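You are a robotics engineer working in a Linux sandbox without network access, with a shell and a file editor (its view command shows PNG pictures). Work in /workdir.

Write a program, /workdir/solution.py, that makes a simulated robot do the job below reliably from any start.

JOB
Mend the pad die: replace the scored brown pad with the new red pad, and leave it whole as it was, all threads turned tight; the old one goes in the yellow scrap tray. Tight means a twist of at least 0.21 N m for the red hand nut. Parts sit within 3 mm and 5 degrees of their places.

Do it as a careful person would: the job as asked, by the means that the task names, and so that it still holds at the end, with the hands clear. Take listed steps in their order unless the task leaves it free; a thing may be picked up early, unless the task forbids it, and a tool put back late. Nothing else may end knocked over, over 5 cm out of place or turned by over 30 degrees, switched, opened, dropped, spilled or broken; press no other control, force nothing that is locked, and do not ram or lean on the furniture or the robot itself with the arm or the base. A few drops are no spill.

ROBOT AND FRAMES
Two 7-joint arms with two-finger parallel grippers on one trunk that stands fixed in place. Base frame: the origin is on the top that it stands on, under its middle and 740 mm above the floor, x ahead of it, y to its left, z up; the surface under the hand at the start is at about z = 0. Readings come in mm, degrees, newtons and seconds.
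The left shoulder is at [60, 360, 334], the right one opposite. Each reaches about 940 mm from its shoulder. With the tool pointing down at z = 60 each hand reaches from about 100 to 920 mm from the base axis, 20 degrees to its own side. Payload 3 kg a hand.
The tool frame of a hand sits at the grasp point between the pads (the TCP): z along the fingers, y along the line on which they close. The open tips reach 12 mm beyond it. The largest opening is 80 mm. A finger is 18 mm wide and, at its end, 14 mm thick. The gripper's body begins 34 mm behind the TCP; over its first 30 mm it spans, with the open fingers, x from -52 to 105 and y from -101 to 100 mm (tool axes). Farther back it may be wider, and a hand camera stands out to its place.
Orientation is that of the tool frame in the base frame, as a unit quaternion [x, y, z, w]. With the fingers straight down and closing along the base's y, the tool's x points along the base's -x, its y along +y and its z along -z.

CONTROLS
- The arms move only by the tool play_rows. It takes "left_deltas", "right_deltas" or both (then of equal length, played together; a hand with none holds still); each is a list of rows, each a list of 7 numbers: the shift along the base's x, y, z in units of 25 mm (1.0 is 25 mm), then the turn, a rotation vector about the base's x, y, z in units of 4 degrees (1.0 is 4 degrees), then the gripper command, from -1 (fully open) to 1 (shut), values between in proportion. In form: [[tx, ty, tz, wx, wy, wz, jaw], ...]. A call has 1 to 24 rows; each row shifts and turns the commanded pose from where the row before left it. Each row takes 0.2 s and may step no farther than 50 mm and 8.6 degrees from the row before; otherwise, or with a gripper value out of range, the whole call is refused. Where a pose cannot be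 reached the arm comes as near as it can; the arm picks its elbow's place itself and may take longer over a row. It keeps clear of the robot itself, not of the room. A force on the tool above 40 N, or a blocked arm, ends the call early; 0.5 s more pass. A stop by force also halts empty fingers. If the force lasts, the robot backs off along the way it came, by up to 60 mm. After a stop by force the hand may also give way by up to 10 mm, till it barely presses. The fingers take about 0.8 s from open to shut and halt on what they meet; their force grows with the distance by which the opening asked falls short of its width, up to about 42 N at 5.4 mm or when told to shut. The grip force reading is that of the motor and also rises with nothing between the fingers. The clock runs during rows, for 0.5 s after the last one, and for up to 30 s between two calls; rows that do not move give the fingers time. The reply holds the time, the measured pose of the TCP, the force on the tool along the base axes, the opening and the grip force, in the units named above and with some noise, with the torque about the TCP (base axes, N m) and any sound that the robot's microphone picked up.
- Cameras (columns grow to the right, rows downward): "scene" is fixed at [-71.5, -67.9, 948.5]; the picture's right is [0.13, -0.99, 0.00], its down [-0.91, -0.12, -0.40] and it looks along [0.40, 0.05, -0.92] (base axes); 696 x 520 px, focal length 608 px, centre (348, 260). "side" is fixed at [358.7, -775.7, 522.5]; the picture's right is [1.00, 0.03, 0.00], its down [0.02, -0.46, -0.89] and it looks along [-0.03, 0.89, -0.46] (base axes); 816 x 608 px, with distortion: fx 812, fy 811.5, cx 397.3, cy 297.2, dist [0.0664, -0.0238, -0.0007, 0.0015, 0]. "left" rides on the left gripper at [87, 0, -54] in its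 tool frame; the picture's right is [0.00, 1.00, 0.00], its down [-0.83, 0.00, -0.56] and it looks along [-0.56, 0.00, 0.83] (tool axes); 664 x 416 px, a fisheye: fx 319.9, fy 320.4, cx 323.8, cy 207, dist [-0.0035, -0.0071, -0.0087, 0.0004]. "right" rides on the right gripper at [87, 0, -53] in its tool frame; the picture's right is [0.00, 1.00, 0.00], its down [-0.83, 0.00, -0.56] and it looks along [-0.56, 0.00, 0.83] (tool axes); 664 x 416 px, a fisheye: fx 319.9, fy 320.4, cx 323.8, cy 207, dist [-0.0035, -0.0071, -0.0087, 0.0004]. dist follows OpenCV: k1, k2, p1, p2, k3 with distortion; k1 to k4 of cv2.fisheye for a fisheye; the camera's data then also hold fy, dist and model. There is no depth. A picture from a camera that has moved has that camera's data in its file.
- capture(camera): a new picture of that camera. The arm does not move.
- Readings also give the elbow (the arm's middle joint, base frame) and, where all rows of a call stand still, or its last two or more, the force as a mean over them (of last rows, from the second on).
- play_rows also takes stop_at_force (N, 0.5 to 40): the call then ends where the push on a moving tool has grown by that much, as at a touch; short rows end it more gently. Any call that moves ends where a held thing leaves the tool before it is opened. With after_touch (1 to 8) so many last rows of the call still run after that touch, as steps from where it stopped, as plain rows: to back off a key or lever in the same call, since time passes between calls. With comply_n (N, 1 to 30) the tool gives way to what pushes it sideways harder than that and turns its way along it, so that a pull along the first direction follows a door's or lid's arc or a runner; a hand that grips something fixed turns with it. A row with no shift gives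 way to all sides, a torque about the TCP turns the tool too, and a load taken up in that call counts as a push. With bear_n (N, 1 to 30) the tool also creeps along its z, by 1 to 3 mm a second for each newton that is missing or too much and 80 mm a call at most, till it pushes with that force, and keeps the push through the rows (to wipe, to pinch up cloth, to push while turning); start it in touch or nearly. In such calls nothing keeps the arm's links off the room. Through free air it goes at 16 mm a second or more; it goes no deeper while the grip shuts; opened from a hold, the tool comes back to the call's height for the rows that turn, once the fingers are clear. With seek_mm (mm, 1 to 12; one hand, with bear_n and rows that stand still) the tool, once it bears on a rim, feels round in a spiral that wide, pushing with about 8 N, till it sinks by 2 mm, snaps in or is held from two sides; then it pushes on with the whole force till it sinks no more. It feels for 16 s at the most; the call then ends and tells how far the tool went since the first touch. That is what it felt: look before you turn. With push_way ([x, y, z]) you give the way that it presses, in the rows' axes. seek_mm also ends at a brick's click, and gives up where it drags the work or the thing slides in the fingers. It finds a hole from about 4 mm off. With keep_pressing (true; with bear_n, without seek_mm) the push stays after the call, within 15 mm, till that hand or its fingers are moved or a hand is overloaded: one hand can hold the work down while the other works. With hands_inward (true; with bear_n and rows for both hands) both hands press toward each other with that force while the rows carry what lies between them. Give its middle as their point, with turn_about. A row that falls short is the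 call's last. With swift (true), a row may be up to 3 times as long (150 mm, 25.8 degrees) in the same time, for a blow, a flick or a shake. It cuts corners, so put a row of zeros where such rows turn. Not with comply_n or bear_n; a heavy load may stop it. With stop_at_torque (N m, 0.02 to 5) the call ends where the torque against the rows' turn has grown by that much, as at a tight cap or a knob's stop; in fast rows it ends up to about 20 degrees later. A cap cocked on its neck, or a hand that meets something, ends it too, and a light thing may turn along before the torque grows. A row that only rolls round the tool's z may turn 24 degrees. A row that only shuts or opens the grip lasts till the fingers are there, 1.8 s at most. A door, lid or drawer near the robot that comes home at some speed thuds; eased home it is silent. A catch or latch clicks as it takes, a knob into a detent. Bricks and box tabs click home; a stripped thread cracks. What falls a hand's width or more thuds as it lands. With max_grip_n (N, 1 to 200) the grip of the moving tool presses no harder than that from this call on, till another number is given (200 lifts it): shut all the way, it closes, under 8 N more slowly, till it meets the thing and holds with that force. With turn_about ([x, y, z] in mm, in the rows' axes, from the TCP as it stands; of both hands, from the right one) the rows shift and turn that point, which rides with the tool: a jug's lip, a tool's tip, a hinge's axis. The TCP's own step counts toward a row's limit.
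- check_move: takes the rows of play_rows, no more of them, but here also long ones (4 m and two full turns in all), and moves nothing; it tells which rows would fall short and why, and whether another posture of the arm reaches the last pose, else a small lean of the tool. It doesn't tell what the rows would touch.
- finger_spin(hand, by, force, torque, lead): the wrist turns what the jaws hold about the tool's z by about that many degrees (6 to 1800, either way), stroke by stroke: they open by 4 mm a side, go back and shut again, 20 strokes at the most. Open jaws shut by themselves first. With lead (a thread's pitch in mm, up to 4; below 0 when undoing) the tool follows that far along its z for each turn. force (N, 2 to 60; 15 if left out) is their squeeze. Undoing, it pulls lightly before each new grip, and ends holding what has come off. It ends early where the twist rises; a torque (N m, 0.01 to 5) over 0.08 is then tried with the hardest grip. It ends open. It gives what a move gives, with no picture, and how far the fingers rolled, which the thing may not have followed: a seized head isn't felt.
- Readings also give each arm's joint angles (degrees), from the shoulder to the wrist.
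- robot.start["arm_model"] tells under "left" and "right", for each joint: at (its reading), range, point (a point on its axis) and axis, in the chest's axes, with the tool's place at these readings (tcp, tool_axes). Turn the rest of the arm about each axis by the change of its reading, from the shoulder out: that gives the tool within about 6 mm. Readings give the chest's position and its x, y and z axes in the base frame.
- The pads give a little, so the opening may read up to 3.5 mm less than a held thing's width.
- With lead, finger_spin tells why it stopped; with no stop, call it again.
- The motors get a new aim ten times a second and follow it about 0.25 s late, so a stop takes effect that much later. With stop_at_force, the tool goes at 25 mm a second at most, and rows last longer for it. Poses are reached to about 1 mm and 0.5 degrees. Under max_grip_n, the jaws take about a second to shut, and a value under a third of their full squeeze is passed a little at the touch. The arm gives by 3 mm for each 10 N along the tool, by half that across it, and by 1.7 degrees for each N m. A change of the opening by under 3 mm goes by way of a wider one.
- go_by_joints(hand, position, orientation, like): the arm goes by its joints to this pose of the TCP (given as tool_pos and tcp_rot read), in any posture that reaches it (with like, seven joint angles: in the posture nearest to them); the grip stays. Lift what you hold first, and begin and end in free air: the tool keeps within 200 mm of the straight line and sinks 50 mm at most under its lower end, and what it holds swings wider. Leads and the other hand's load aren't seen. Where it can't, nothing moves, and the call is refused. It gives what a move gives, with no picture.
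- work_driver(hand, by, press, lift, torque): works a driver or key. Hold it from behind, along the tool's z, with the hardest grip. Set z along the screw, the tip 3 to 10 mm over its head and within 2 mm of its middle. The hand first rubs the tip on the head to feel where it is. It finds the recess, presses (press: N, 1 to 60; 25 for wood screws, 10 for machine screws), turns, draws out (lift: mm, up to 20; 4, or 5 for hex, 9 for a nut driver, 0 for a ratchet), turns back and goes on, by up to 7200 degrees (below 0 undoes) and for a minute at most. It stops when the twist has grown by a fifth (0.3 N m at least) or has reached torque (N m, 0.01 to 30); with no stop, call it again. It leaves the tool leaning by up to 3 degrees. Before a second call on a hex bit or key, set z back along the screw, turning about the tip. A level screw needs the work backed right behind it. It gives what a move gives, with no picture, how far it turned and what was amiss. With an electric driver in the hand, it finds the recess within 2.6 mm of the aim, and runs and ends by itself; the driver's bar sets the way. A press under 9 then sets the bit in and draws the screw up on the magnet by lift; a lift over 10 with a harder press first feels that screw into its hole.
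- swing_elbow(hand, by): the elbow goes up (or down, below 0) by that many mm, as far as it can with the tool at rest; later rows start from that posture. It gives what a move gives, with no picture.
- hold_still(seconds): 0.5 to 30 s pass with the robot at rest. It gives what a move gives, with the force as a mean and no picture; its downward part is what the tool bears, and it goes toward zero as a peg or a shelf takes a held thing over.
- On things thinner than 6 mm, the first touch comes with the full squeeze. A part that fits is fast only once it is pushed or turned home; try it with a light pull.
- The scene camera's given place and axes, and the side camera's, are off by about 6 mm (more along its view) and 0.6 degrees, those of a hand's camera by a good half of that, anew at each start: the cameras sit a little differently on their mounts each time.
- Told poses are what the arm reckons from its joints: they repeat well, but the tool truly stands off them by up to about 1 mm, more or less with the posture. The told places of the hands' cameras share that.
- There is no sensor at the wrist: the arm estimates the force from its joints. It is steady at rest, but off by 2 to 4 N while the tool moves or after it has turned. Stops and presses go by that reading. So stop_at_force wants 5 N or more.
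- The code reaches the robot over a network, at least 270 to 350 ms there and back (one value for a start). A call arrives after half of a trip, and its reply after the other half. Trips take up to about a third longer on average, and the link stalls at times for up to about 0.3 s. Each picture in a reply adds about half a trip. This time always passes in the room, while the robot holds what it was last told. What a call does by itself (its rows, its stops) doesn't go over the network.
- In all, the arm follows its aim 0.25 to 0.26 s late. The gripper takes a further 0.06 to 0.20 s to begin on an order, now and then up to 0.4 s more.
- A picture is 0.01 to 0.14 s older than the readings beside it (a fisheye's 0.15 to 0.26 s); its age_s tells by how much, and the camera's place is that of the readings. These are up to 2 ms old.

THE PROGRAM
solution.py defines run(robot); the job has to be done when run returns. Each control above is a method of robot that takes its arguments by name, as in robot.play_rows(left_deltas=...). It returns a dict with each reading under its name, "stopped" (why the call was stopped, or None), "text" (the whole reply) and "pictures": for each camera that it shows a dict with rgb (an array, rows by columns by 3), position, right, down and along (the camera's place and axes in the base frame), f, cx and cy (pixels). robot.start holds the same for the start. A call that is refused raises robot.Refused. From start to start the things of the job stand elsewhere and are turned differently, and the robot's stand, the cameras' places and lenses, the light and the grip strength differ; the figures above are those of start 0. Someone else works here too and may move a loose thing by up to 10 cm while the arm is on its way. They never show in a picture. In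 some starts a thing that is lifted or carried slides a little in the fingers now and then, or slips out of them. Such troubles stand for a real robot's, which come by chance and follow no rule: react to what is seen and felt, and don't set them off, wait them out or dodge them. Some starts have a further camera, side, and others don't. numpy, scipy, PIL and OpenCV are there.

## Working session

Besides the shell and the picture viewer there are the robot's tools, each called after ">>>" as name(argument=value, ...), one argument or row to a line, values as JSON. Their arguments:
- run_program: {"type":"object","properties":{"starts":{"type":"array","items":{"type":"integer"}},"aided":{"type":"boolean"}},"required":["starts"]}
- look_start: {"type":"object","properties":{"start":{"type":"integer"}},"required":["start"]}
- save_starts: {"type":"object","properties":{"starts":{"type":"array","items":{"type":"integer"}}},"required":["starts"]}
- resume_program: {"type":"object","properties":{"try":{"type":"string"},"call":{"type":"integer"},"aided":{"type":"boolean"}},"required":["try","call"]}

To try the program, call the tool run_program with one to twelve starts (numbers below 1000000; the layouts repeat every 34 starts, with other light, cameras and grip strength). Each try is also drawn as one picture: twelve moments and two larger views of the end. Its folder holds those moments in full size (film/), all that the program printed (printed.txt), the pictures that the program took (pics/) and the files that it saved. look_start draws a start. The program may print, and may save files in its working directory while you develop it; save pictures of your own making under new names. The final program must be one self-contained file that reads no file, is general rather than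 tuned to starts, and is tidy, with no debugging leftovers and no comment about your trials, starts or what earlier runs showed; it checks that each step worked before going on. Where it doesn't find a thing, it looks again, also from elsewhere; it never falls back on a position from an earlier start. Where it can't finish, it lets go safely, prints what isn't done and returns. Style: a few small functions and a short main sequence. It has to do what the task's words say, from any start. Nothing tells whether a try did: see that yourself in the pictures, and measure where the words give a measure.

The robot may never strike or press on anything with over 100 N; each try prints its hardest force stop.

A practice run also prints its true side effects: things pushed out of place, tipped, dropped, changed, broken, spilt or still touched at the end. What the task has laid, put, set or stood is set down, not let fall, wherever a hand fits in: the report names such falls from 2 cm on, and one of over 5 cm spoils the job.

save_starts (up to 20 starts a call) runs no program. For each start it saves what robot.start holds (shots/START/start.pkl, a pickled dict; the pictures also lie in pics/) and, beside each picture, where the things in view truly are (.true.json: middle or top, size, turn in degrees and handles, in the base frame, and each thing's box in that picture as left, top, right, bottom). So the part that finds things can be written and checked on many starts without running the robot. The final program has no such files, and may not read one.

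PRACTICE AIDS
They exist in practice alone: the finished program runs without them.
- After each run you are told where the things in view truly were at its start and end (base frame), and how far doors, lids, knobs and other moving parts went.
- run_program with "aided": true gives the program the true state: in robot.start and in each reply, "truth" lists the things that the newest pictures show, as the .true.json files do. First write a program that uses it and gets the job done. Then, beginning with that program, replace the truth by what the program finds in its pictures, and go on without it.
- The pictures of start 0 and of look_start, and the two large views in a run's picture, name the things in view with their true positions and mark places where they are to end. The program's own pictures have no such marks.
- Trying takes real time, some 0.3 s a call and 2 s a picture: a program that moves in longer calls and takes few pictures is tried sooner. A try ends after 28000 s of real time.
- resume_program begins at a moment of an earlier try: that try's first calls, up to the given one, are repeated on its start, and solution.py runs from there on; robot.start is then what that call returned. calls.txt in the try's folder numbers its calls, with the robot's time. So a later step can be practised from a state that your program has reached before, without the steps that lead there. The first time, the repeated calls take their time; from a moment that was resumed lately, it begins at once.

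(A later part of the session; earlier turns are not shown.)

View /workdir/pics/m0.png

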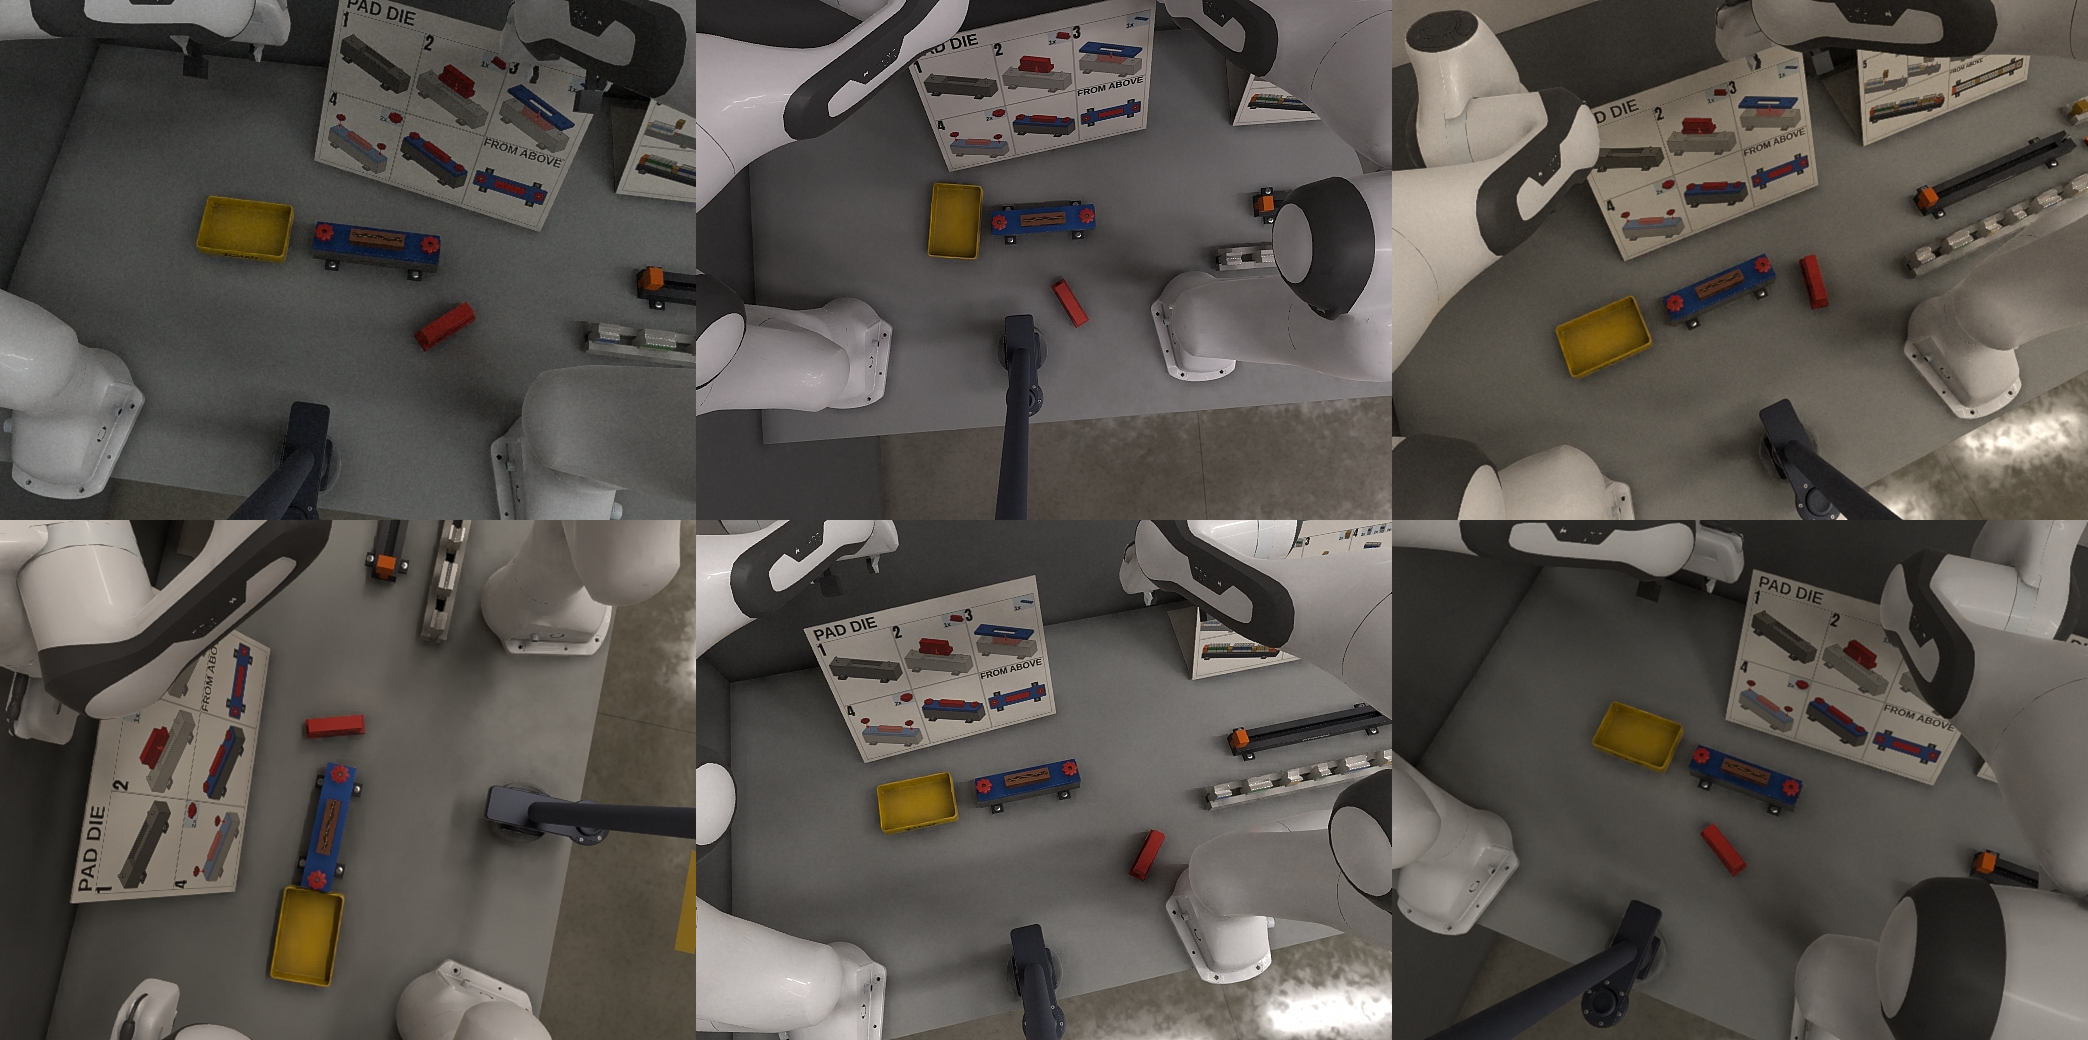

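```bash
cd /workdir; cat > cam.py <<'EOF'
import numpy as np, cv2
def project(pic, P):
    P=np.asarray(P,float); d=P-np.asarray(pic['position'])
    x,y,z=d@np.asarray(pic['right']),d@np.asarray(pic['down']),d@np.asarray(pic['along'])
    k=pic.get('dist'); m=pic.get('model')
    if m=='fisheye':
        r=np.hypot(x,y)+1e-9; t=np.arctan2(r,z); t2=t*t
        td=t*(1+t2*(k[0]+t2*(k[1]+t2*(k[2]+t2*k[3]))))
        a,b=x/r*td,y/r*td
    else:
        z=np.maximum(z,1e-3);a,b=x/z,y/z
        if k is not None:
            r2=a*a+b*b; s=1+r2*(k[0]+r2*(k[1]+r2*k[4]))
            a,b=a*s+2*k[2]*a*b+k[3]*(r2+2*a*a), b*s+k[2]*(r2+2*b*b)+2*k[3]*a*b
    return np.stack([pic['cx']+pic['f']*a,pic['cy']+pic.get('fy',pic['f'])*b],-1)
def ortho(pic,x0,x1,y0,y1,z,res):
    xs=np.arange(x1,x0,-res); ys=np.arange(y1,y0,-res)
    X,Y=np.meshgrid(xs,ys,indexing='ij')
    uv=project(pic,np.stack([X,Y,np.full_like(X,z)],-1)).astype(np.float32)
    return cv2.remap(pic['rgb'],uv[...,0]-.5,uv[...,1]-.5,cv2.INTER_CUBIC)
EOF
python -c "
import pickle,numpy as np,cv2
from cam import *
from PIL import Image
ims=[]
for i in range(36):
    if i<34:
        s=pickle.load(open(f'shots/{i}/start.pkl','rb'))
        o=ortho(s['pictures']['scene'],-80.,640.,-450.,450.,10,2.6).copy()
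        o=np.clip(o*1.4,0,255).astype(np.uint8)
        cv2.putText(o,str(i),(5,20),0,0.7,(0,255,0),2)
    else: o=o*0
    ims.append(o)
Image.fromarray(np.vstack([np.hstack(ims[r*6:r*6+6]) for r in range(6)])).save('pics/ortho_all.png')
"
python -c "
from PIL import Image
im=Image.open('shots/0/pics/000_right.png').rotate(180).resize((1992,1248),Image.LANCZOS).point(lambda v:min(255,v*1.7)); im.save('pics/leaf.png')
im=Image.open('shots/0/pics/000_side.png').crop((230,260,500,560)).resize((1080,1200),Image.LANCZOS).point(lambda v:min(255,v*1.7)); im.save('pics/side.png')
"
```

```text
(no output)
```

View /workdir/pics/ortho_all.png

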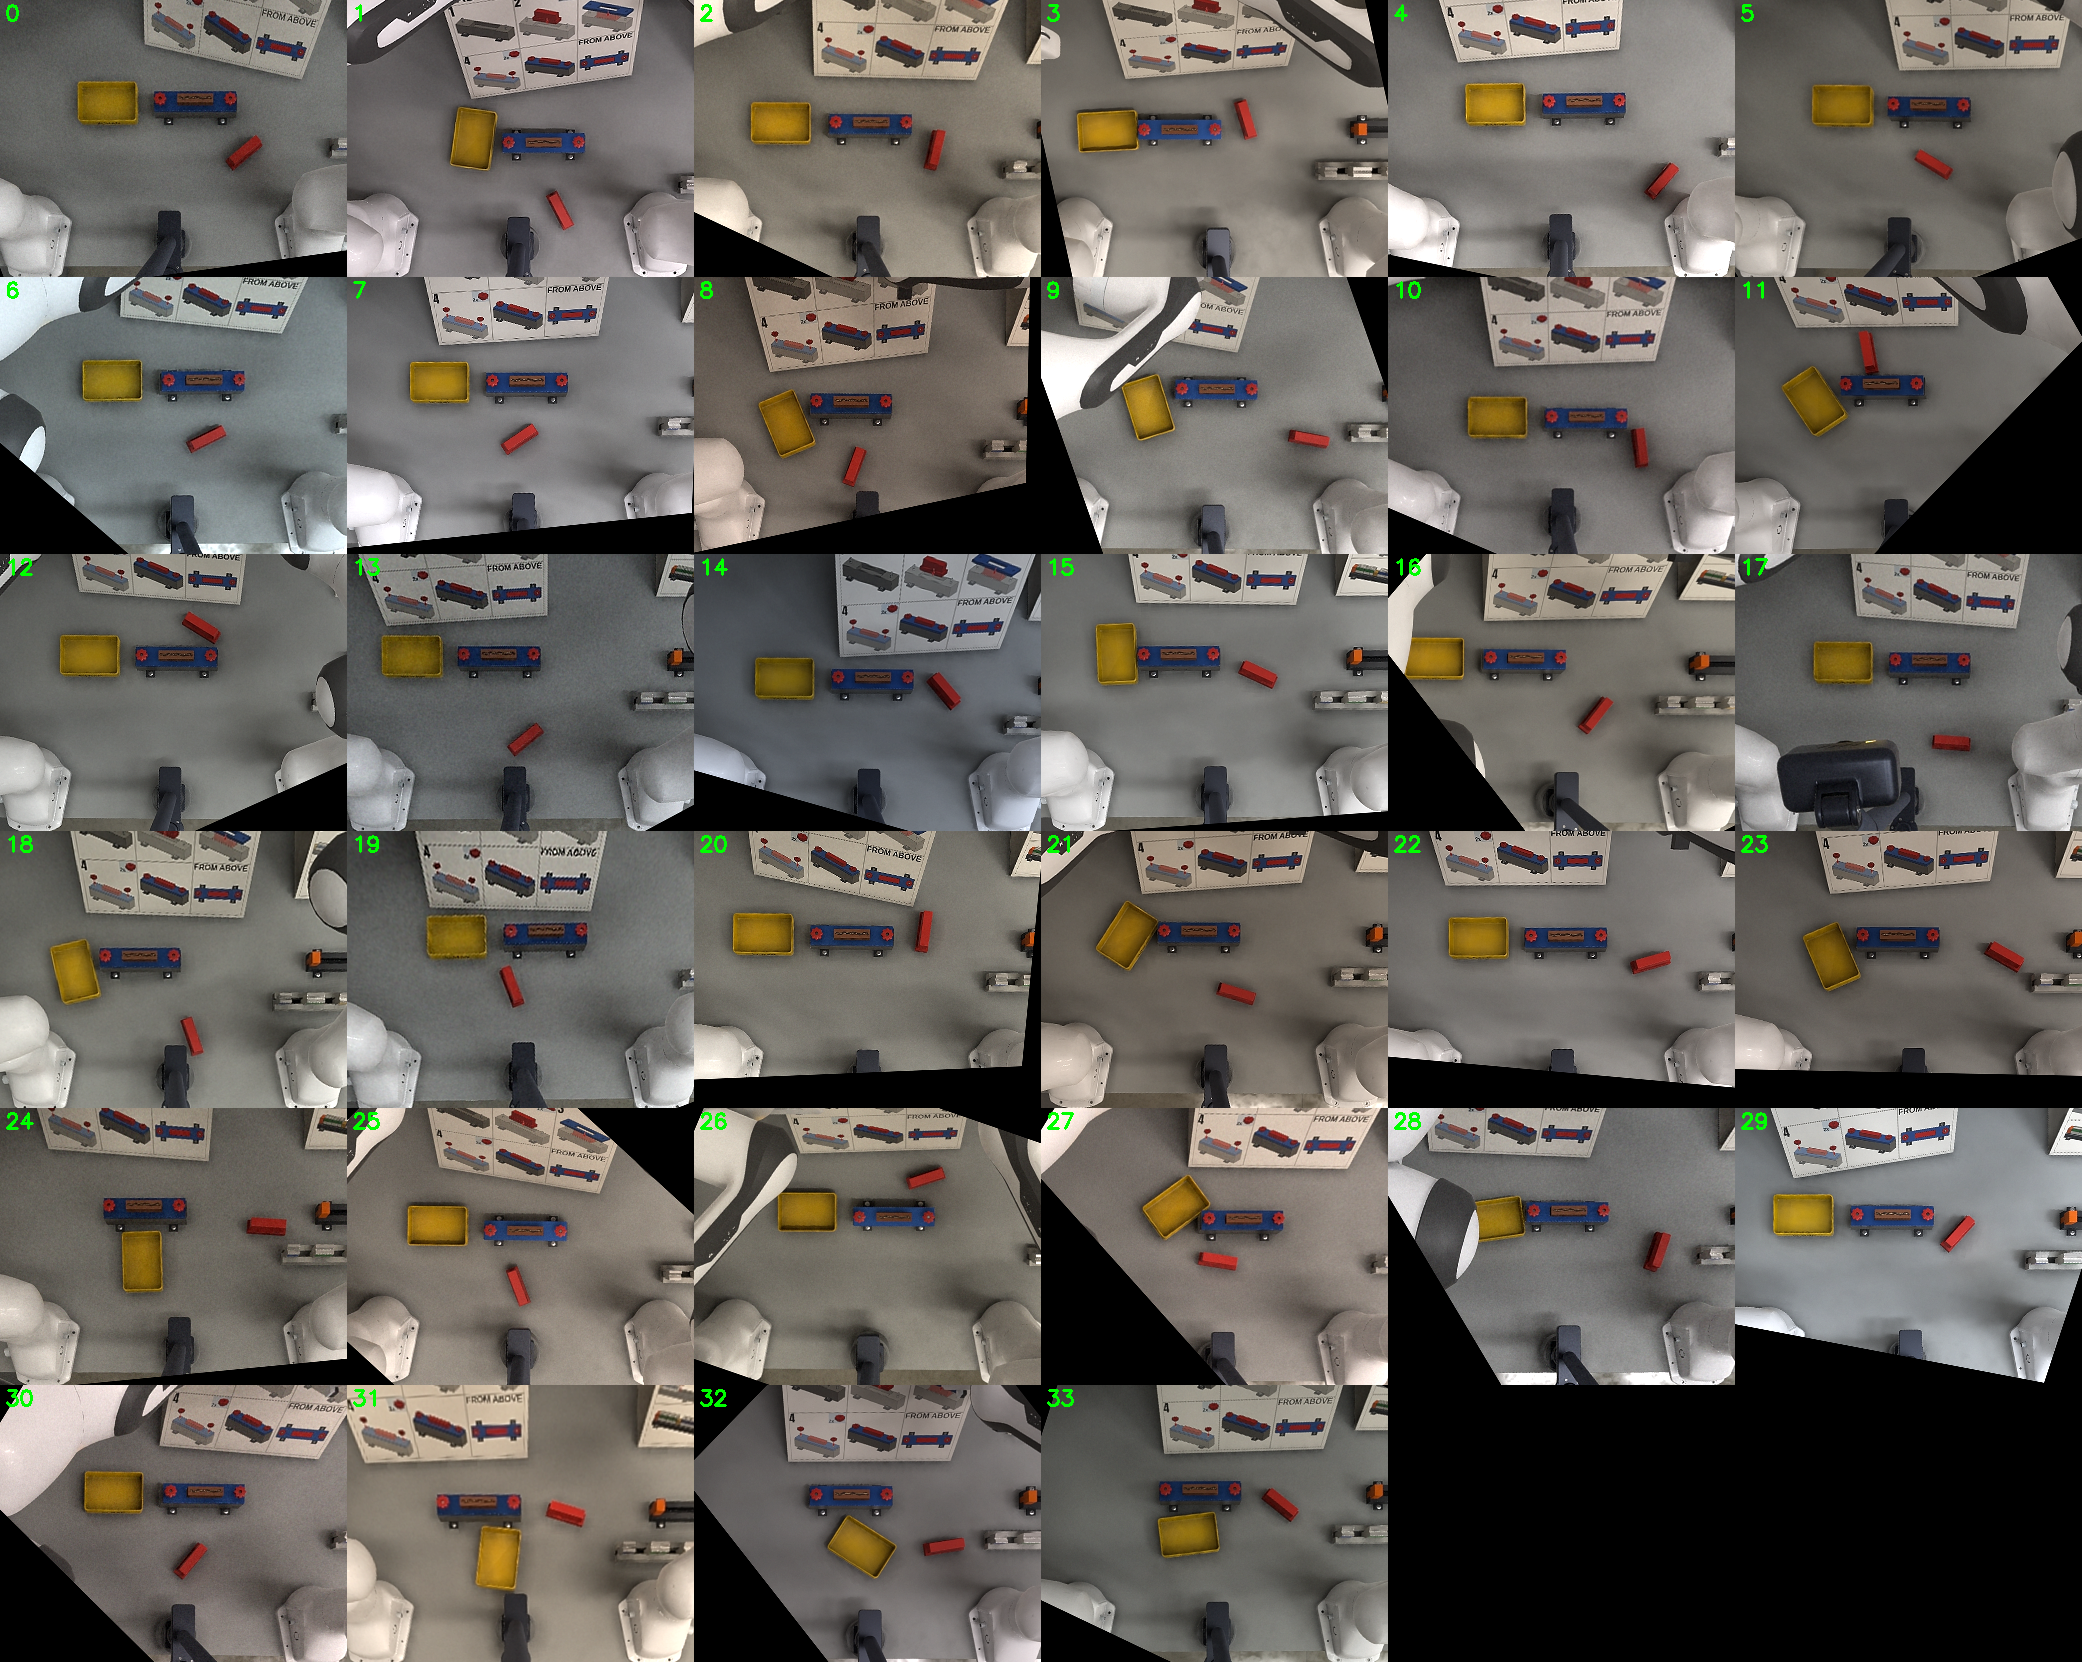

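View /workdir/pics/leaf.png

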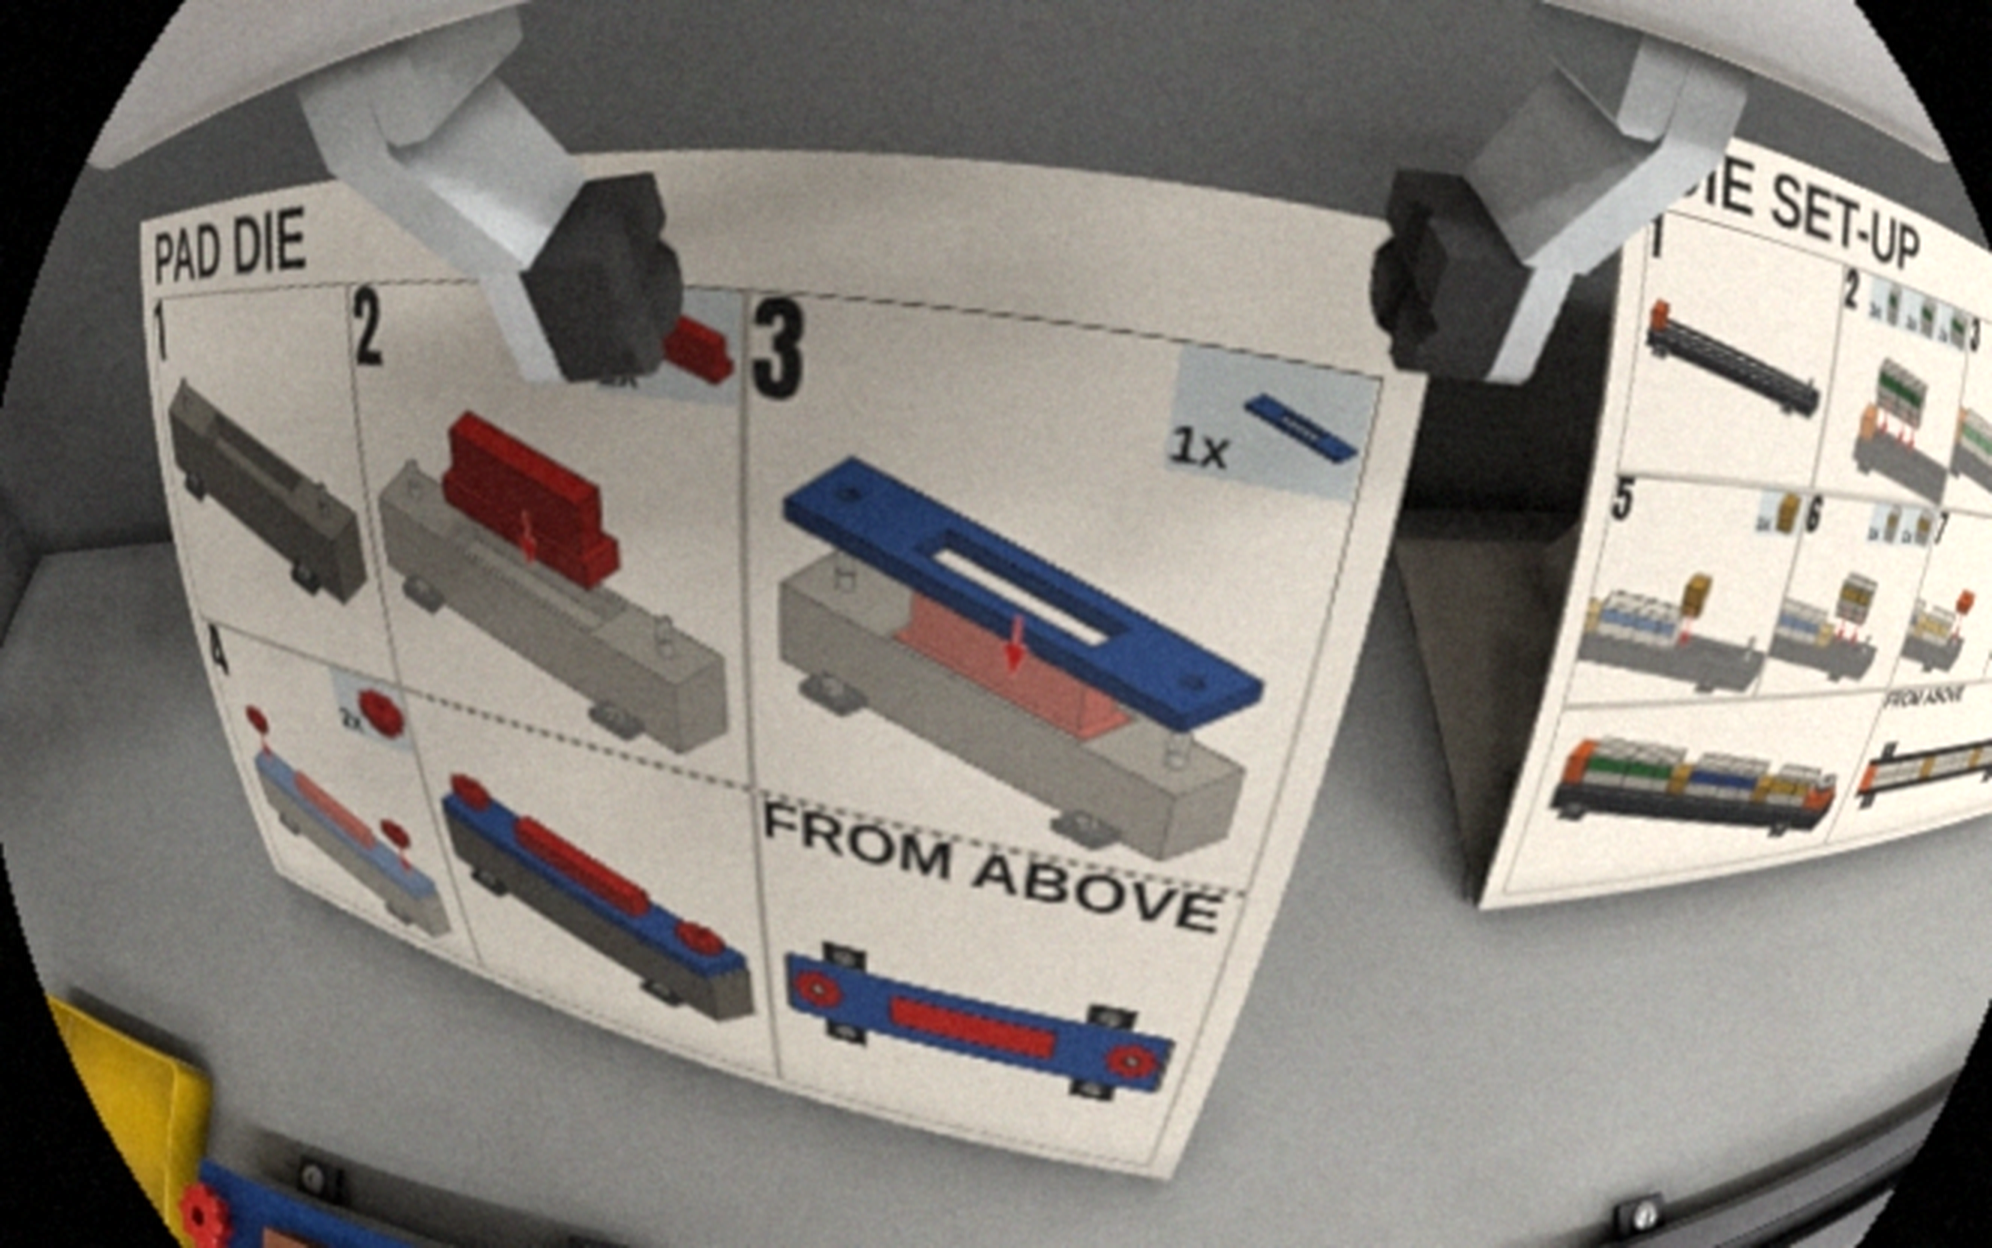

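View /workdir/pics/side.png

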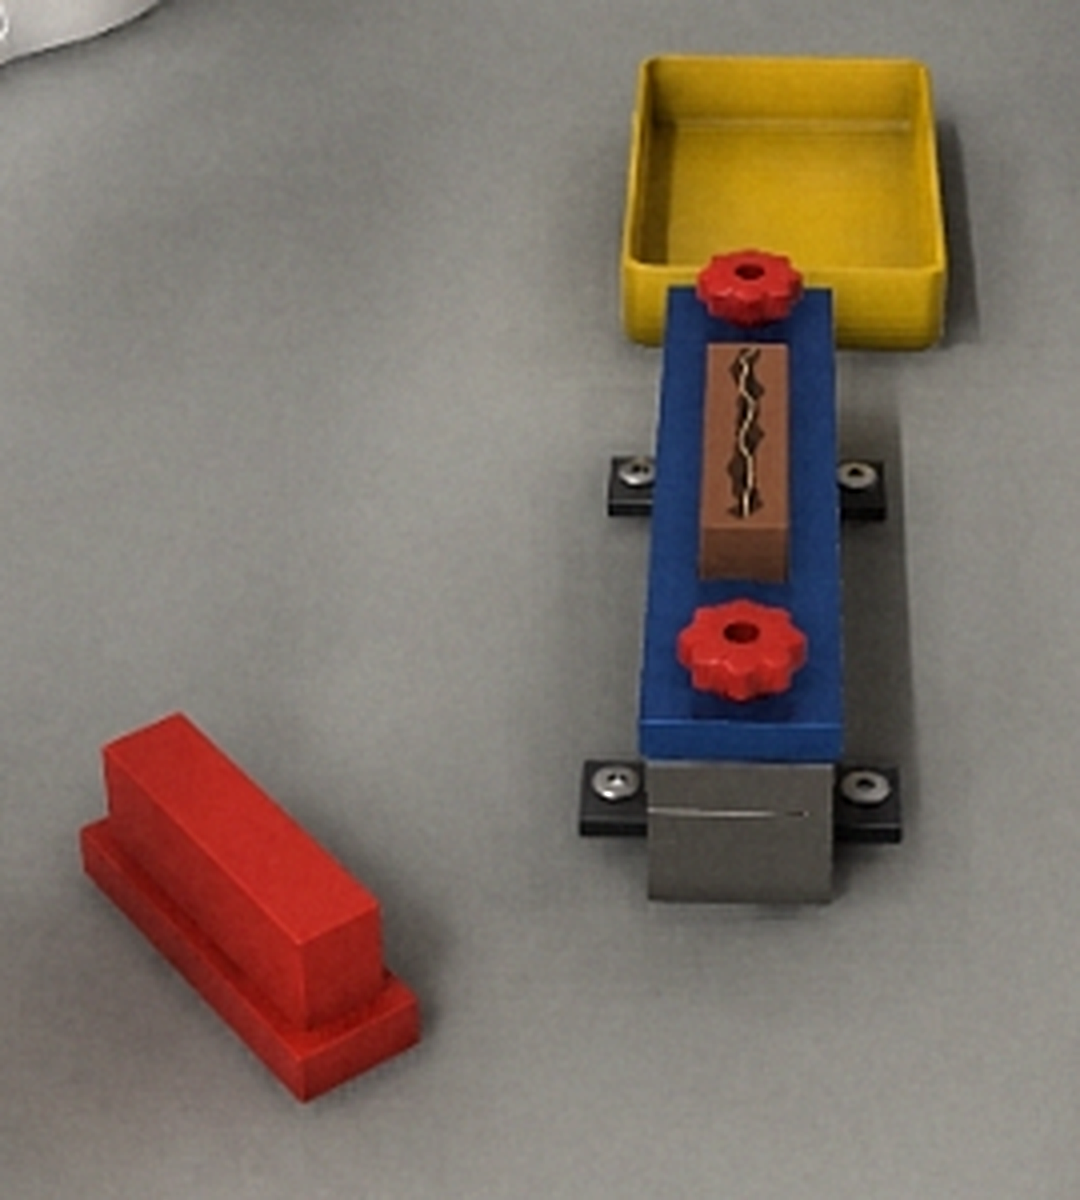

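```bash
cd /workdir; cat > explib.py <<'EOF'
import numpy as np, pickle
from scipy.spatial.transform import Rotation as Rot
DOWN=Rot.from_quat([0,1,0,0])
def ori(yaw,tilt=0): return Rot.from_euler('z',yaw,degrees=True)*Rot.from_euler('y',tilt,degrees=True)*DOWN
class Arm:
    def __init__(s,robot,name):
        s.r=robot;s.n=name;s.jaw=-1;s.take(robot.start);s.cp=s.pos.copy();s.cr=s.rot
    def take(s,rep):
        s.rep=rep;n=s.n
        s.pos=np.array(rep[n+'_tool_pos']);s.rot=Rot.from_quat(rep[n+'_tcp_rot']);s.f=np.array(rep[n+'_contact_force']);s.open=rep[n+'_opening']
        return rep
    def show(s,tag=''):
        n=s.n;r=s.rep
        extra=[l for l in r['text'].split('\n') if not l.startswith(('left_','right_','t:','chest'))]
        print(tag,'t',r['t'],s.pos,(s.rot*DOWN.inv()).as_euler('ZYX',degrees=True).round(1),'F',s.f,'T',r[n+'_ft_torque'],'open',s.open,r[n+'_gripper_force'],'q',r[n+'_joint angles'],r['stopped'],extra)
    def rows(s,rows,**k):
        return s.take(s.r.play_rows(**{s.n+'_deltas':[list(map(float,r)) for r in rows]},**k))
    def go(s,p,R=None,step=40,still=1,**k):
        R=s.rot if R is None else R
        d=np.array(p,float)-s.pos;w=(R*s.rot.inv()).as_rotvec(degrees=True)
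        n=int(max(1,np.ceil(np.linalg.norm(d)/step),np.ceil(np.linalg.norm(w)/8)))
        rows=[[*(d/n/25),*(w/n/4),s.jaw]]*n+[[0]*6+[s.jaw]]*still
        for i in range(0,len(rows),24): s.rows(rows[i:i+24],**k)
        s.show('go %s'%np.round(p,1))
    def grip(s,w,**k):
        s.jaw=1-w/40; s.rows([[0]*6+[s.jaw]]*2,**k); s.show('grip')
    def spin(s,**k):
        s.take(s.r.finger_spin(hand=s.n,**k)); s.show('spin %s'%k)
    def snap(s,name,cam=None):
        rep=s.r.capture(camera=cam or s.n); pickle.dump(rep,open(name+'.pkl','wb')); return rep
def truth(rep,name): return [t for t in rep['truth'] if t['name']==name and 'centre' in t]
def ptruth(rep):
    for t in rep.get('truth',[]):
        if 'centre' in t and ('pad' in t['name'] or 'nut' in t['name'] or 'plate' in t['name']) and 'leaf' not in t['name']: print('    ',t['name'],t['centre'],t['yaw'],t['tilt'])
EOF
cat explib.py > solution.py; cat >> solution.py <<'EOF'
def run(robot):
    print([m for m in dir(robot) if not m.startswith('_')])
    ptruth(robot.start)
    a=Arm(robot,'right')
    a.go([355,-200,305],ori(0))
    print(a.rep['text'], a.rep.keys(), list(a.rep['pictures']))
    a.go([355,-60,170],ori(0,25)); a.snap('v1')
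    a.go([355,-60,110],ori(0)); a.snap('v2')
    a.go([355,-146,95],ori(0)); a.snap('v3')
    print(robot.check_move(right_deltas=[[0,0,0,0,0,10,-1],[0,0,0,0,0,10,-1],[0,0,0,0,0,10,-1],[0,0,0,0,0,10,-1],[0,0,0,0,0,10,-1],[0,0,0,0,0,10,-1]]))
    print(robot.check_move(right_deltas=[[0,0,0,0,0,-10,-1]]*6))
    print(robot.check_move(right_deltas=[[-2,1,0,0,0,0,-1]]*7))
    a.grip(45)
    a.go([355,-146,66],ori(0),step=10); a.snap('v4')
    a.spin(by=-180,force=30,lead=-1.25); ptruth(a.snap('v5'))
    a.spin(by=-360,force=30,lead=-1.25); ptruth(a.snap('v6'))
    a.snap('v7','side')
EOF
```

```text
(no output)
```

>>> run_program(
  starts=[0],
  aided=true,
)

```text
start 0: the program ran to its end; ended at 61 s after 18 calls; force stops 0; side effects: none; picture: runs/003_start0/film.png
truly, at the start (base frame, mm): new red pad middle [239.0, -186.0, 20.0], turned -50.0 degrees; keeper plate middle [355.0, -60.0, 47.0], turned -90.0 degrees; red hand nut middle [355.0, 26.0, 59.0], turned -90.0 degrees; red hand nut middle [355.0, -146.0, 59.0], turned -90.0 degrees; scored brown pad middle [355.0, -60.0, 48.0], turned -90.0 degrees; yellow scrap tray top [365.0, 165.0, 4.0], turned -90.0 degrees; pad die leaflet middle [572.0, -153.0, 133.0], turned -103.0 degrees; yellow scrap tray middle [365.0, 165.0, 15.0], turned -90.0 degrees; blue banded die middle [250.0, -430.0, 32.0], turned -90.0 degrees; green banded die middle [250.0, -506.0, 32.0], turned -90.0 degrees
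truly, at the end (base frame, mm): new red pad middle [239.0, -186.0, 20.0], turned -50.0 degrees; keeper plate middle [355.0, -60.0, 47.0], turned -90.0 degrees; red hand nut middle [355.0, 26.0, 59.0], turned -90.0 degrees; red hand nut middle [355.0, -146.0, 61.0], turned 90.0 degrees; scored brown pad middle [355.0, -60.0, 48.0], turned -90.0 degrees; yellow scrap tray top [365.0, 165.0, 4.0], turned -90.0 degrees; pad die leaflet middle [572.0, -153.0, 133.0], turned -103.0 degrees; blue banded die middle [250.0, -430.0, 32.0], turned -90.0 degrees; yellow scrap tray middle [365.0, 165.0, 15.0], turned -90.0 degrees; green banded die middle [250.0, -506.0, 32.0], turned -90.0 degrees; yellow banded die middle [250.0, -580.0, 32.0], turned -90.0 degrees
9.0], 'size': [30.0, 30.0, 14.0], 'yaw': -90.0, 'tilt': 0, 'foot_top_z': [52.0, 66.0]}, {'name': 'red hand nut', 'centre': [355.0, -146.0, 59.0], 'size': [30.0, 30.0, 14.0], 'yaw': -90.0, 'tilt': 0, 'foot_top_z': [52.0, 66.0]}, {'name': 'scored brown pad', 'centre': [355.0, -60.0, 48.0], 'size': [100.0, 32.0, 40.0], 'yaw': -90.0, 'tilt': 0, 'foot_top_z': [28.0, 68.0]}, {'name': 'yellow scrap tray', 'top': [365.0, 165.0, 4.0], 'size': [140.0, 90.0], 'yaw': -90.0}, {'name': 'pad die leaflet', 'centre': [572.0, -153.0, 133.0], 'size': [420.0, 193.0, 265.0], 'yaw': -103.0, 'tilt': 0, 'foot_top_z': [0.0, 265.0]}, {'name': 'blue banded die', 'centre': [250.0, -430.0, 32.0], 'size': [30.0, 24.0, 48.0], 'yaw': -90.0, 'tilt': 0, 'foot_top_z': [8.0, 56.0]}, {'name': 'yellow scrap tray', 'centre': [365.0, 165.0, 15.0], 'size': [150.0, 100.0, 30.0], 'yaw': -90.0, 'tilt': 0, 'foot_top_z': [0.0, 30.0]}, {'name': 'green banded die', 'centre': [250.0, -506.0, 32.0], 'size': [45.0, 24.0, 48.0], 'yaw': -90.0, 'tilt': 0, 'foot_top_z':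 [8.0, 56.0]}], 'pictures': {}}
grip t 11.3 [ 355.6 -145.7   94.8] [ 0.3 -0.   0.1] F [ 0.3  1.8 -0.7] T [-0.24, 0.0, 0.08] open 45.0 0.1 q [18.3, 1.6, 17.2, 162.3, -1.5, 16.1, 36.7] None ["right joints allow a turn about the tool's z of: [80.0, -240.0]"]
go [ 355 -146   66] t 12.9 [ 354.7 -145.7   66.2] [-0.2  0.   0.1] F [0.8 0.8 0.1] T [-0.09, 0.01, -0.06] open 45.0 0.0 q [19.7, 8.2, 13.6, 161.5, -10.2, 10.6, 43.4] None ["right joints allow a turn about the tool's z of: [130.0, -290.0]"]
spin {'by': -180, 'force': 30, 'lead': -1.25} t 24.6 [ 355.9 -145.9   66.9] [179.7   0.2  -0. ] F [ 2.1  0.3 -4.6] T [-0.42, 0.46, 0.08] open 45.2 0.1 q [-16.9, 12.5, 43.8, 159.4, -37.8, 14.3, -116.7] None ['fingers rolled: -180.0', 'strokes: 2']
     new red pad [239.0, -186.0, 20.0] -50.0 0
     keeper plate [355.0, -60.0, 47.0] -90.0 0
     red hand nut [355.0, 26.0, 59.0] -90.0 0
     red hand nut [355.0, -146.0, 60.0] 90.0 0
     scored brown pad [355.0, -60.0, 48.0] -90.0 0
spin {'by': -360, 'force': 30, 'lead': -1.25} t 59.9 [ 355.7 -145.8   68.4] [-179.8    0.     0. ] F [ 1.5  0.9 -5.2] T [-0.56, 0.37, 0.14] open 45.2 0.1 q [-18.3, 12.4, 45.2, 159.4, -36.9, 14.7, -117.9] None ['fingers rolled: -360.0', 'strokes: 4']
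     new red pad [239.0, -186.0, 20.0] -50.0 0
     keeper plate [355.0, -60.0, 47.0] -90.0 0
     red hand nut [355.0, 26.0, 59.0] -90.0 0
     red hand nut [355.0, -146.0, 61.0] 90.0 0
     scored brown pad [355.0, -60.0, 48.0] -90.0 0
```

```bash
cd /workdir/runs/003_start0; ls . pics film; cut -c1-900 printed.txt | grep -v "^     "; cat calls.txt | cut -c1-200
```

```text
.:
calls.txt
film
film.png
pics
printed.txt
solution.py
v1.pkl
v2.pkl
v3.pkl
v4.pkl
v5.pkl
v6.pkl
v7.pkl

film:
00_0s.png
01_0s.png
02_6s.png
03_6s.png
04_11s.png
05_11s.png
06_25s.png
07_25s.png
08_60s.png
09_60s.png
10_61s.png
11_61s.png

pics:
000_left.json
000_left.png
000_right.json
000_right.png
000_scene.json
000_scene.png
000_side.json
000_side.png
003_right.json
003_right.png
006_right.json
006_right.png
008_right.json
008_right.png
015_right.json
015_right.png
018_right.json
018_right.png
021_right.json
021_right.png
022_side.json
022_side.png
['Refused', 'start']
go [ 355 -200  305] t 1.9 [ 354.3 -200.2  304.4] [ 0.  -0.1  0. ] F [ 0.4 -0.9 -0.4] T [-0.01, 0.1, 0.14] open 80.0 0.0 q [14.4, -38.3, 13.7, 157.7, 9.7, 60.1, 20.5] None ["right joints allow a turn about the tool's z of: [130.0, -290.0]"]
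t: 1.9
left_tool_pos: [516.7, 188.5, 282.0]
left_tcp_rot: [0.0, 1.0, 0.0, 0.0]
left_contact_force: [-0.5, 0.3, 0.4]
left_ft_torque: [0.1, -0.32, 0.21]
left_opening: 80.0
left_gripper_force: 0.1
left_joint angles: [13.9, -6.8, 6.5, 134.3, 1.0, 52.5, 19.9]
left_elbow: [99.9, 339.9, 657.9]
right_tool_pos: [354.3, -200.2, 304.4]
right_tcp_rot: [0.0, 1.0, 0.0, 0.001]
right_contact_force: [0.4, -0.9, -0.4]
right_ft_torque: [-0.01, 0.1, 0.14]
right_opening: 80.0
right_gripper_force: 0.0
right_joint angles: [14.4, -38.3, 13.7, 157.7, 9.7, 60.1, 20.5]
right_elbow: [-74.0, -374.1, 632.0]
right joints allow a turn about the tool's z of: [130.0, -290.0]
chest position: [-0.1, -0.2, 333.8]
chest axes: [[1.0, -0.0001, 0.0], [0.0001, 1.0, 0.0], [0.0, 0.0, 1.0]] dict_keys(['stopped', 'text', 't', 'left_tool_pos', 'left_tcp_rot', 'left_contact_force', 'left_ft_torque', 'left_opening', 'left_gripper_force', 'left_joint angles', 'left_elbow', 'right_tool_pos', 'right_tcp_rot', 'right_contact_force', 'right_ft_torque', 'right_opening', 'right_gripper_force', 'right_joint angles', 'right_elbow', "right joints allow a turn about the tool's z of", 'chest position', 'chest axes', 'truth', 'pictures']) []
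go [355 -60 170] t 3.9 [354.2 -59.9 170. ] [ 0.2 25.2  0.1] F [ 0.6 -0.7  0.8] T [0.02, -0.15, 0.15] open 80.0 0.0 q [18.7, 4.4, 21.1, 138.2, 16.8, 58.7, 28.4] None ["right joints allow a turn about the tool's z of: [90.0, -240.0]"]
go [355 -60 110] t 6.3 [355.5 -60.9 110.4] [-0.3  0.   0. ] F [0.1 0.2 0.8] T [-0.1, -0.07, 0.04] open 80.0 0.1 q [23.9, 5.5, 20.5, 152.5, -5.1, 22.5, 49.4] None ["right joints allow a turn about the tool's z of: [70.0, -300.0]"]
go [ 355 -146   95] t 8.4 [ 355.6 -145.9   94.9] [-0.2  0.   0.1] F [ 0.8  1.7 -0.3] T [-0.23, 0.03, 0.1] open 80.0 0.0 q [18.3, 1.6, 17.2, 162.4, -1.4, 16.0, 37.0] None ["right joints allow a turn about the tool's z of: [80.0, -240.0]"]
{'stopped': None, 'text': 'every row is in reach', 'every row is in reach': '', 'truth': [{'name': 'new red pad', 'centre': [239.0, -186.0, 20.0], 'size': [100.0, 32.0, 40.0], 'yaw': -50.0, 'tilt': 0, 'foot_top_z': [0.0, 40.0]}, {'name': 'keeper plate', 'centre': [355.0, -60.0, 47.0], 'size': [204.0, 48.0, 10.0], 'yaw': -90.0, 'tilt': 0, 'foot_top_z': [42.0, 52.0]}, {'name': 'red hand nut', 'centre': [355.0, 26.0, 59.0], 'size': [30.0, 30.0, 14.0], 'yaw': -90.0, 'tilt': 0, 'foot_top_z': [52.0, 66.0]}, {'name': 'red hand nut', 'centre': [355.0, -146.0, 59.0], 'size': [30.0, 30.0, 14.0], 'yaw': -90.0, 'tilt': 0, 'foot_top_z': [52.0, 66.0]}, {'name': 'scored brown pad', 'centre': [355.0, -60.0, 48.0], 'size': [100.0, 32.0, 40.0], 'yaw': -90.0, 'tilt': 0, 'foot_top_z': [28.0, 68.0]}, {'name': 'yellow scrap tray', 'top': [365.0, 165.0, 4.0], 'size': [140.0, 90.0], 'yaw': -90.0}, {'name': 'pad
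{'stopped': None, 'text': 'right hand would fall short: row 4, 5, 6 (row 4: joint 7 at its end (1 is at the shoulder); short by 1.0 mm and 25.0 degrees; another posture of the arm reaches the last pose)', 'right hand would fall short': 'row 4, 5, 6 (row 4: joint 7 at its end (1 is at the shoulder); short by 1.0 mm and 25.0 degrees; another posture of the arm reaches the last pose)', 'truth': [{'name': 'new red pad', 'centre': [239.0, -186.0, 20.0], 'size': [100.0, 32.0, 40.0], 'yaw': -50.0, 'tilt': 0, 'foot_top_z': [0.0, 40.0]}, {'name': 'keeper plate', 'centre': [355.0, -60.0, 47.0], 'size': [204.0, 48.0, 10.0], 'yaw': -90.0, 'tilt': 0, 'foot_top_z': [42.0, 52.0]}, {'name': 'red hand nut', 'centre': [355.0, 26.0, 59.0], 'size': [30.0, 30.0, 14.0], 'yaw': -90.0, 'tilt': 0, 'foot_top_z': [52.0, 66.0]}, {'name': 'red hand nut', 'centre': [355.0, -146.0, 59.0], 'size': [30.0, 30.0, 14.0], '
{'stopped': None, 'text': "right hand would fall short: row 5, 6, 7 (row 5: the arm would meet the robot's body; short by 7.0 mm and 0.0 degrees; no clear posture reaches the last pose from here)", 'right hand would fall short': "row 5, 6, 7 (row 5: the arm would meet the robot's body; short by 7.0 mm and 0.0 degrees; no clear posture reaches the last pose from here)", 'truth': [{'name': 'new red pad', 'centre': [239.0, -186.0, 20.0], 'size': [100.0, 32.0, 40.0], 'yaw': -50.0, 'tilt': 0, 'foot_top_z': [0.0, 40.0]}, {'name': 'keeper plate', 'centre': [355.0, -60.0, 47.0], 'size': [204.0, 48.0, 10.0], 'yaw': -90.0, 'tilt': 0, 'foot_top_z': [42.0, 52.0]}, {'name': 'red hand nut', 'centre': [355.0, 26.0, 59.0], 'size': [30.0, 30.0, 14.0], 'yaw': -90.0, 'tilt': 0, 'foot_top_z': [52.0, 66.0]}, {'name': 'red hand nut', 'centre': [355.0, -146.0, 59.0], 'size': [30.0, 30.0, 14.0], 'yaw': -90.0, '
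grip t 11.3 [ 355.6 -145.7   94.8] [ 0.3 -0.   0.1] F [ 0.3  1.8 -0.7] T [-0.24, 0.0, 0.08] open 45.0 0.1 q [18.3, 1.6, 17.2, 162.3, -1.5, 16.1, 36.7] None ["right joints allow a turn about the tool's z of: [80.0, -240.0]"]
go [ 355 -146   66] t 12.9 [ 354.7 -145.7   66.2] [-0.2  0.   0.1] F [0.8 0.8 0.1] T [-0.09, 0.01, -0.06] open 45.0 0.0 q [19.7, 8.2, 13.6, 161.5, -10.2, 10.6, 43.4] None ["right joints allow a turn about the tool's z of: [130.0, -290.0]"]
spin {'by': -180, 'force': 30, 'lead': -1.25} t 24.6 [ 355.9 -145.9   66.9] [179.7   0.2  -0. ] F [ 2.1  0.3 -4.6] T [-0.42, 0.46, 0.08] open 45.2 0.1 q [-16.9, 12.5, 43.8, 159.4, -37.8, 14.3, -116.7] None ['fingers rolled: -180.0', 'strokes: 2']
spin {'by': -360, 'force': 30, 'lead': -1.25} t 59.9 [ 355.7 -145.8   68.4] [-179.8    0.     0. ] F [ 1.5  0.9 -5.2] T [-0.56, 0.37, 0.14] open 45.2 0.1 q [-18.3, 12.4, 45.2, 159.4, -36.9, 14.7, -117.9] None ['fingers rolled: -360.0', 'strokes: 4']
1 1.9 s play_rows
2 3.9 s play_rows
3 4.4 s capture
4 6.3 s play_rows
5 6.7 s capture
6 8.4 s play_rows
7 8.7 s capture
8 9.2 s check_move
9 9.4 s check_move
10 9.7 s check_move
11 11.3 s play_rows
12 12.9 s play_rows
13 13.2 s capture
14 24.6 s finger_spin
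15 24.9 s capture
16 59.9 s finger_spin
17 60.2 s capture
18 60.9 s capture
```

View /workdir/runs/003_start0/film.png

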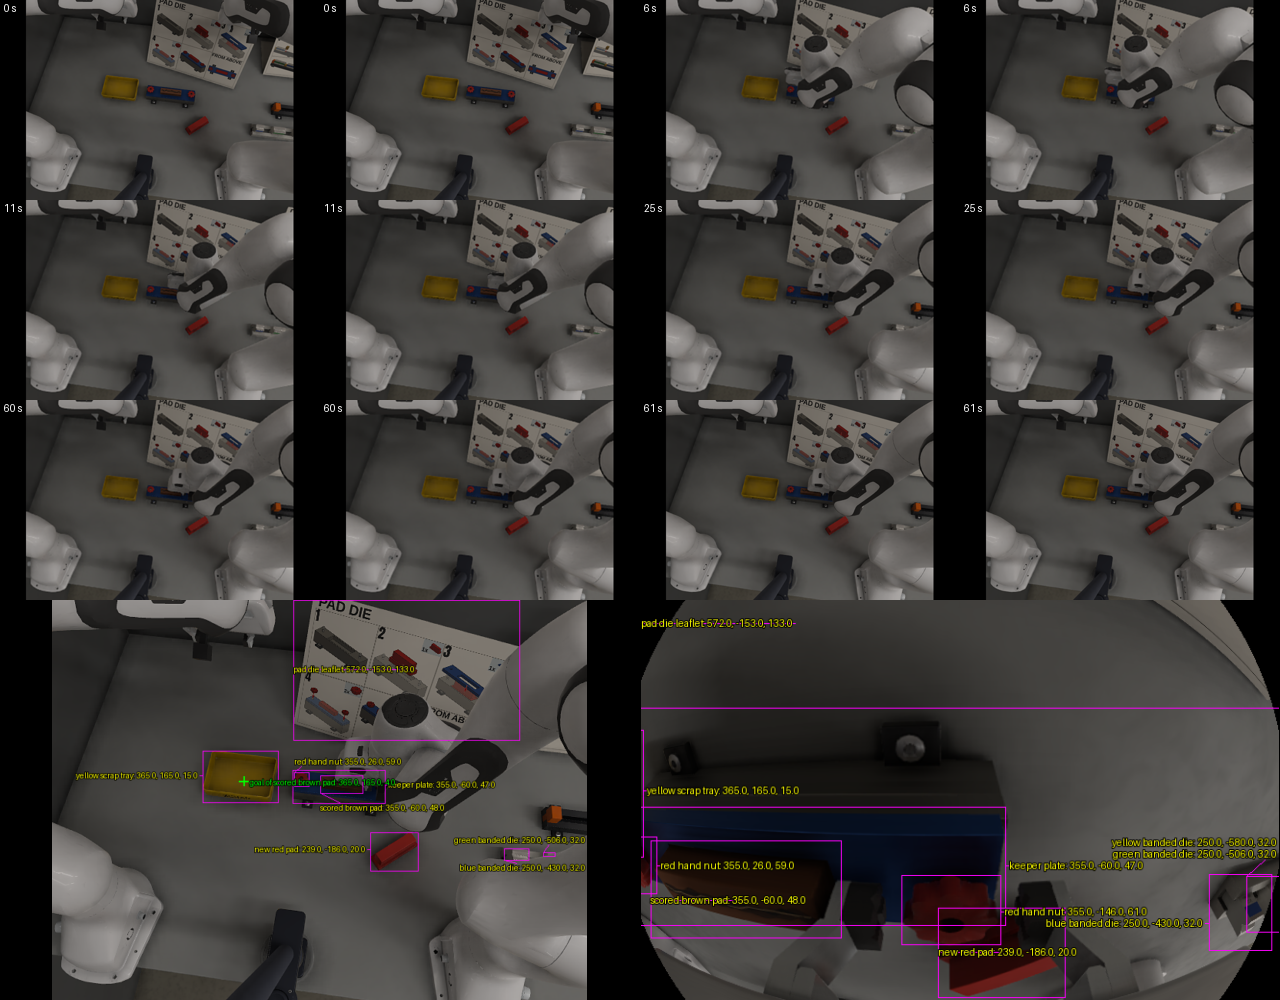

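```bash
cd /workdir; cat > mont.py <<'EOF'
import sys,numpy as np,cv2
from PIL import Image
def mont(files,out,cols=2,scale=1.0,gamma=0.7,crop=None):
    ims=[]
    for f in files:
        im=np.array(Image.open(f).convert('RGB')) if isinstance(f,str) else f
        if crop: im=im[crop[1]:crop[3],crop[0]:crop[2]]
        im=(255*(im/255.)**gamma).astype(np.uint8)
        im=cv2.resize(im,None,fx=scale,fy=scale,interpolation=cv2.INTER_CUBIC if scale>1 else cv2.INTER_AREA)
        if isinstance(f,str): cv2.putText(im,f.split('/')[-1][:-4],(3,14),0,0.5,(0,255,0),1)
        ims.append(im)
    h=max(i.shape[0] for i in ims);w=max(i.shape[1] for i in ims)
    rows=(len(ims)+cols-1)//cols
    W=np.zeros((rows*h,cols*w,3),np.uint8)
    for k,i in enumerate(ims): W[k//cols*h:k//cols*h+i.shape[0],k%cols*w:k%cols*w+i.shape[1]]=i
    Image.fromarray(W).save(out)
if __name__=='__main__':
    mont(sys.argv[4:],sys.argv[1],int(sys.argv[2]),float(sys.argv[3]))
EOF
python mont.py pics/a.png 2 1.3 runs/003_start0/pics/0{03,06,08,15}_right.png
```

```text
(no output)
```

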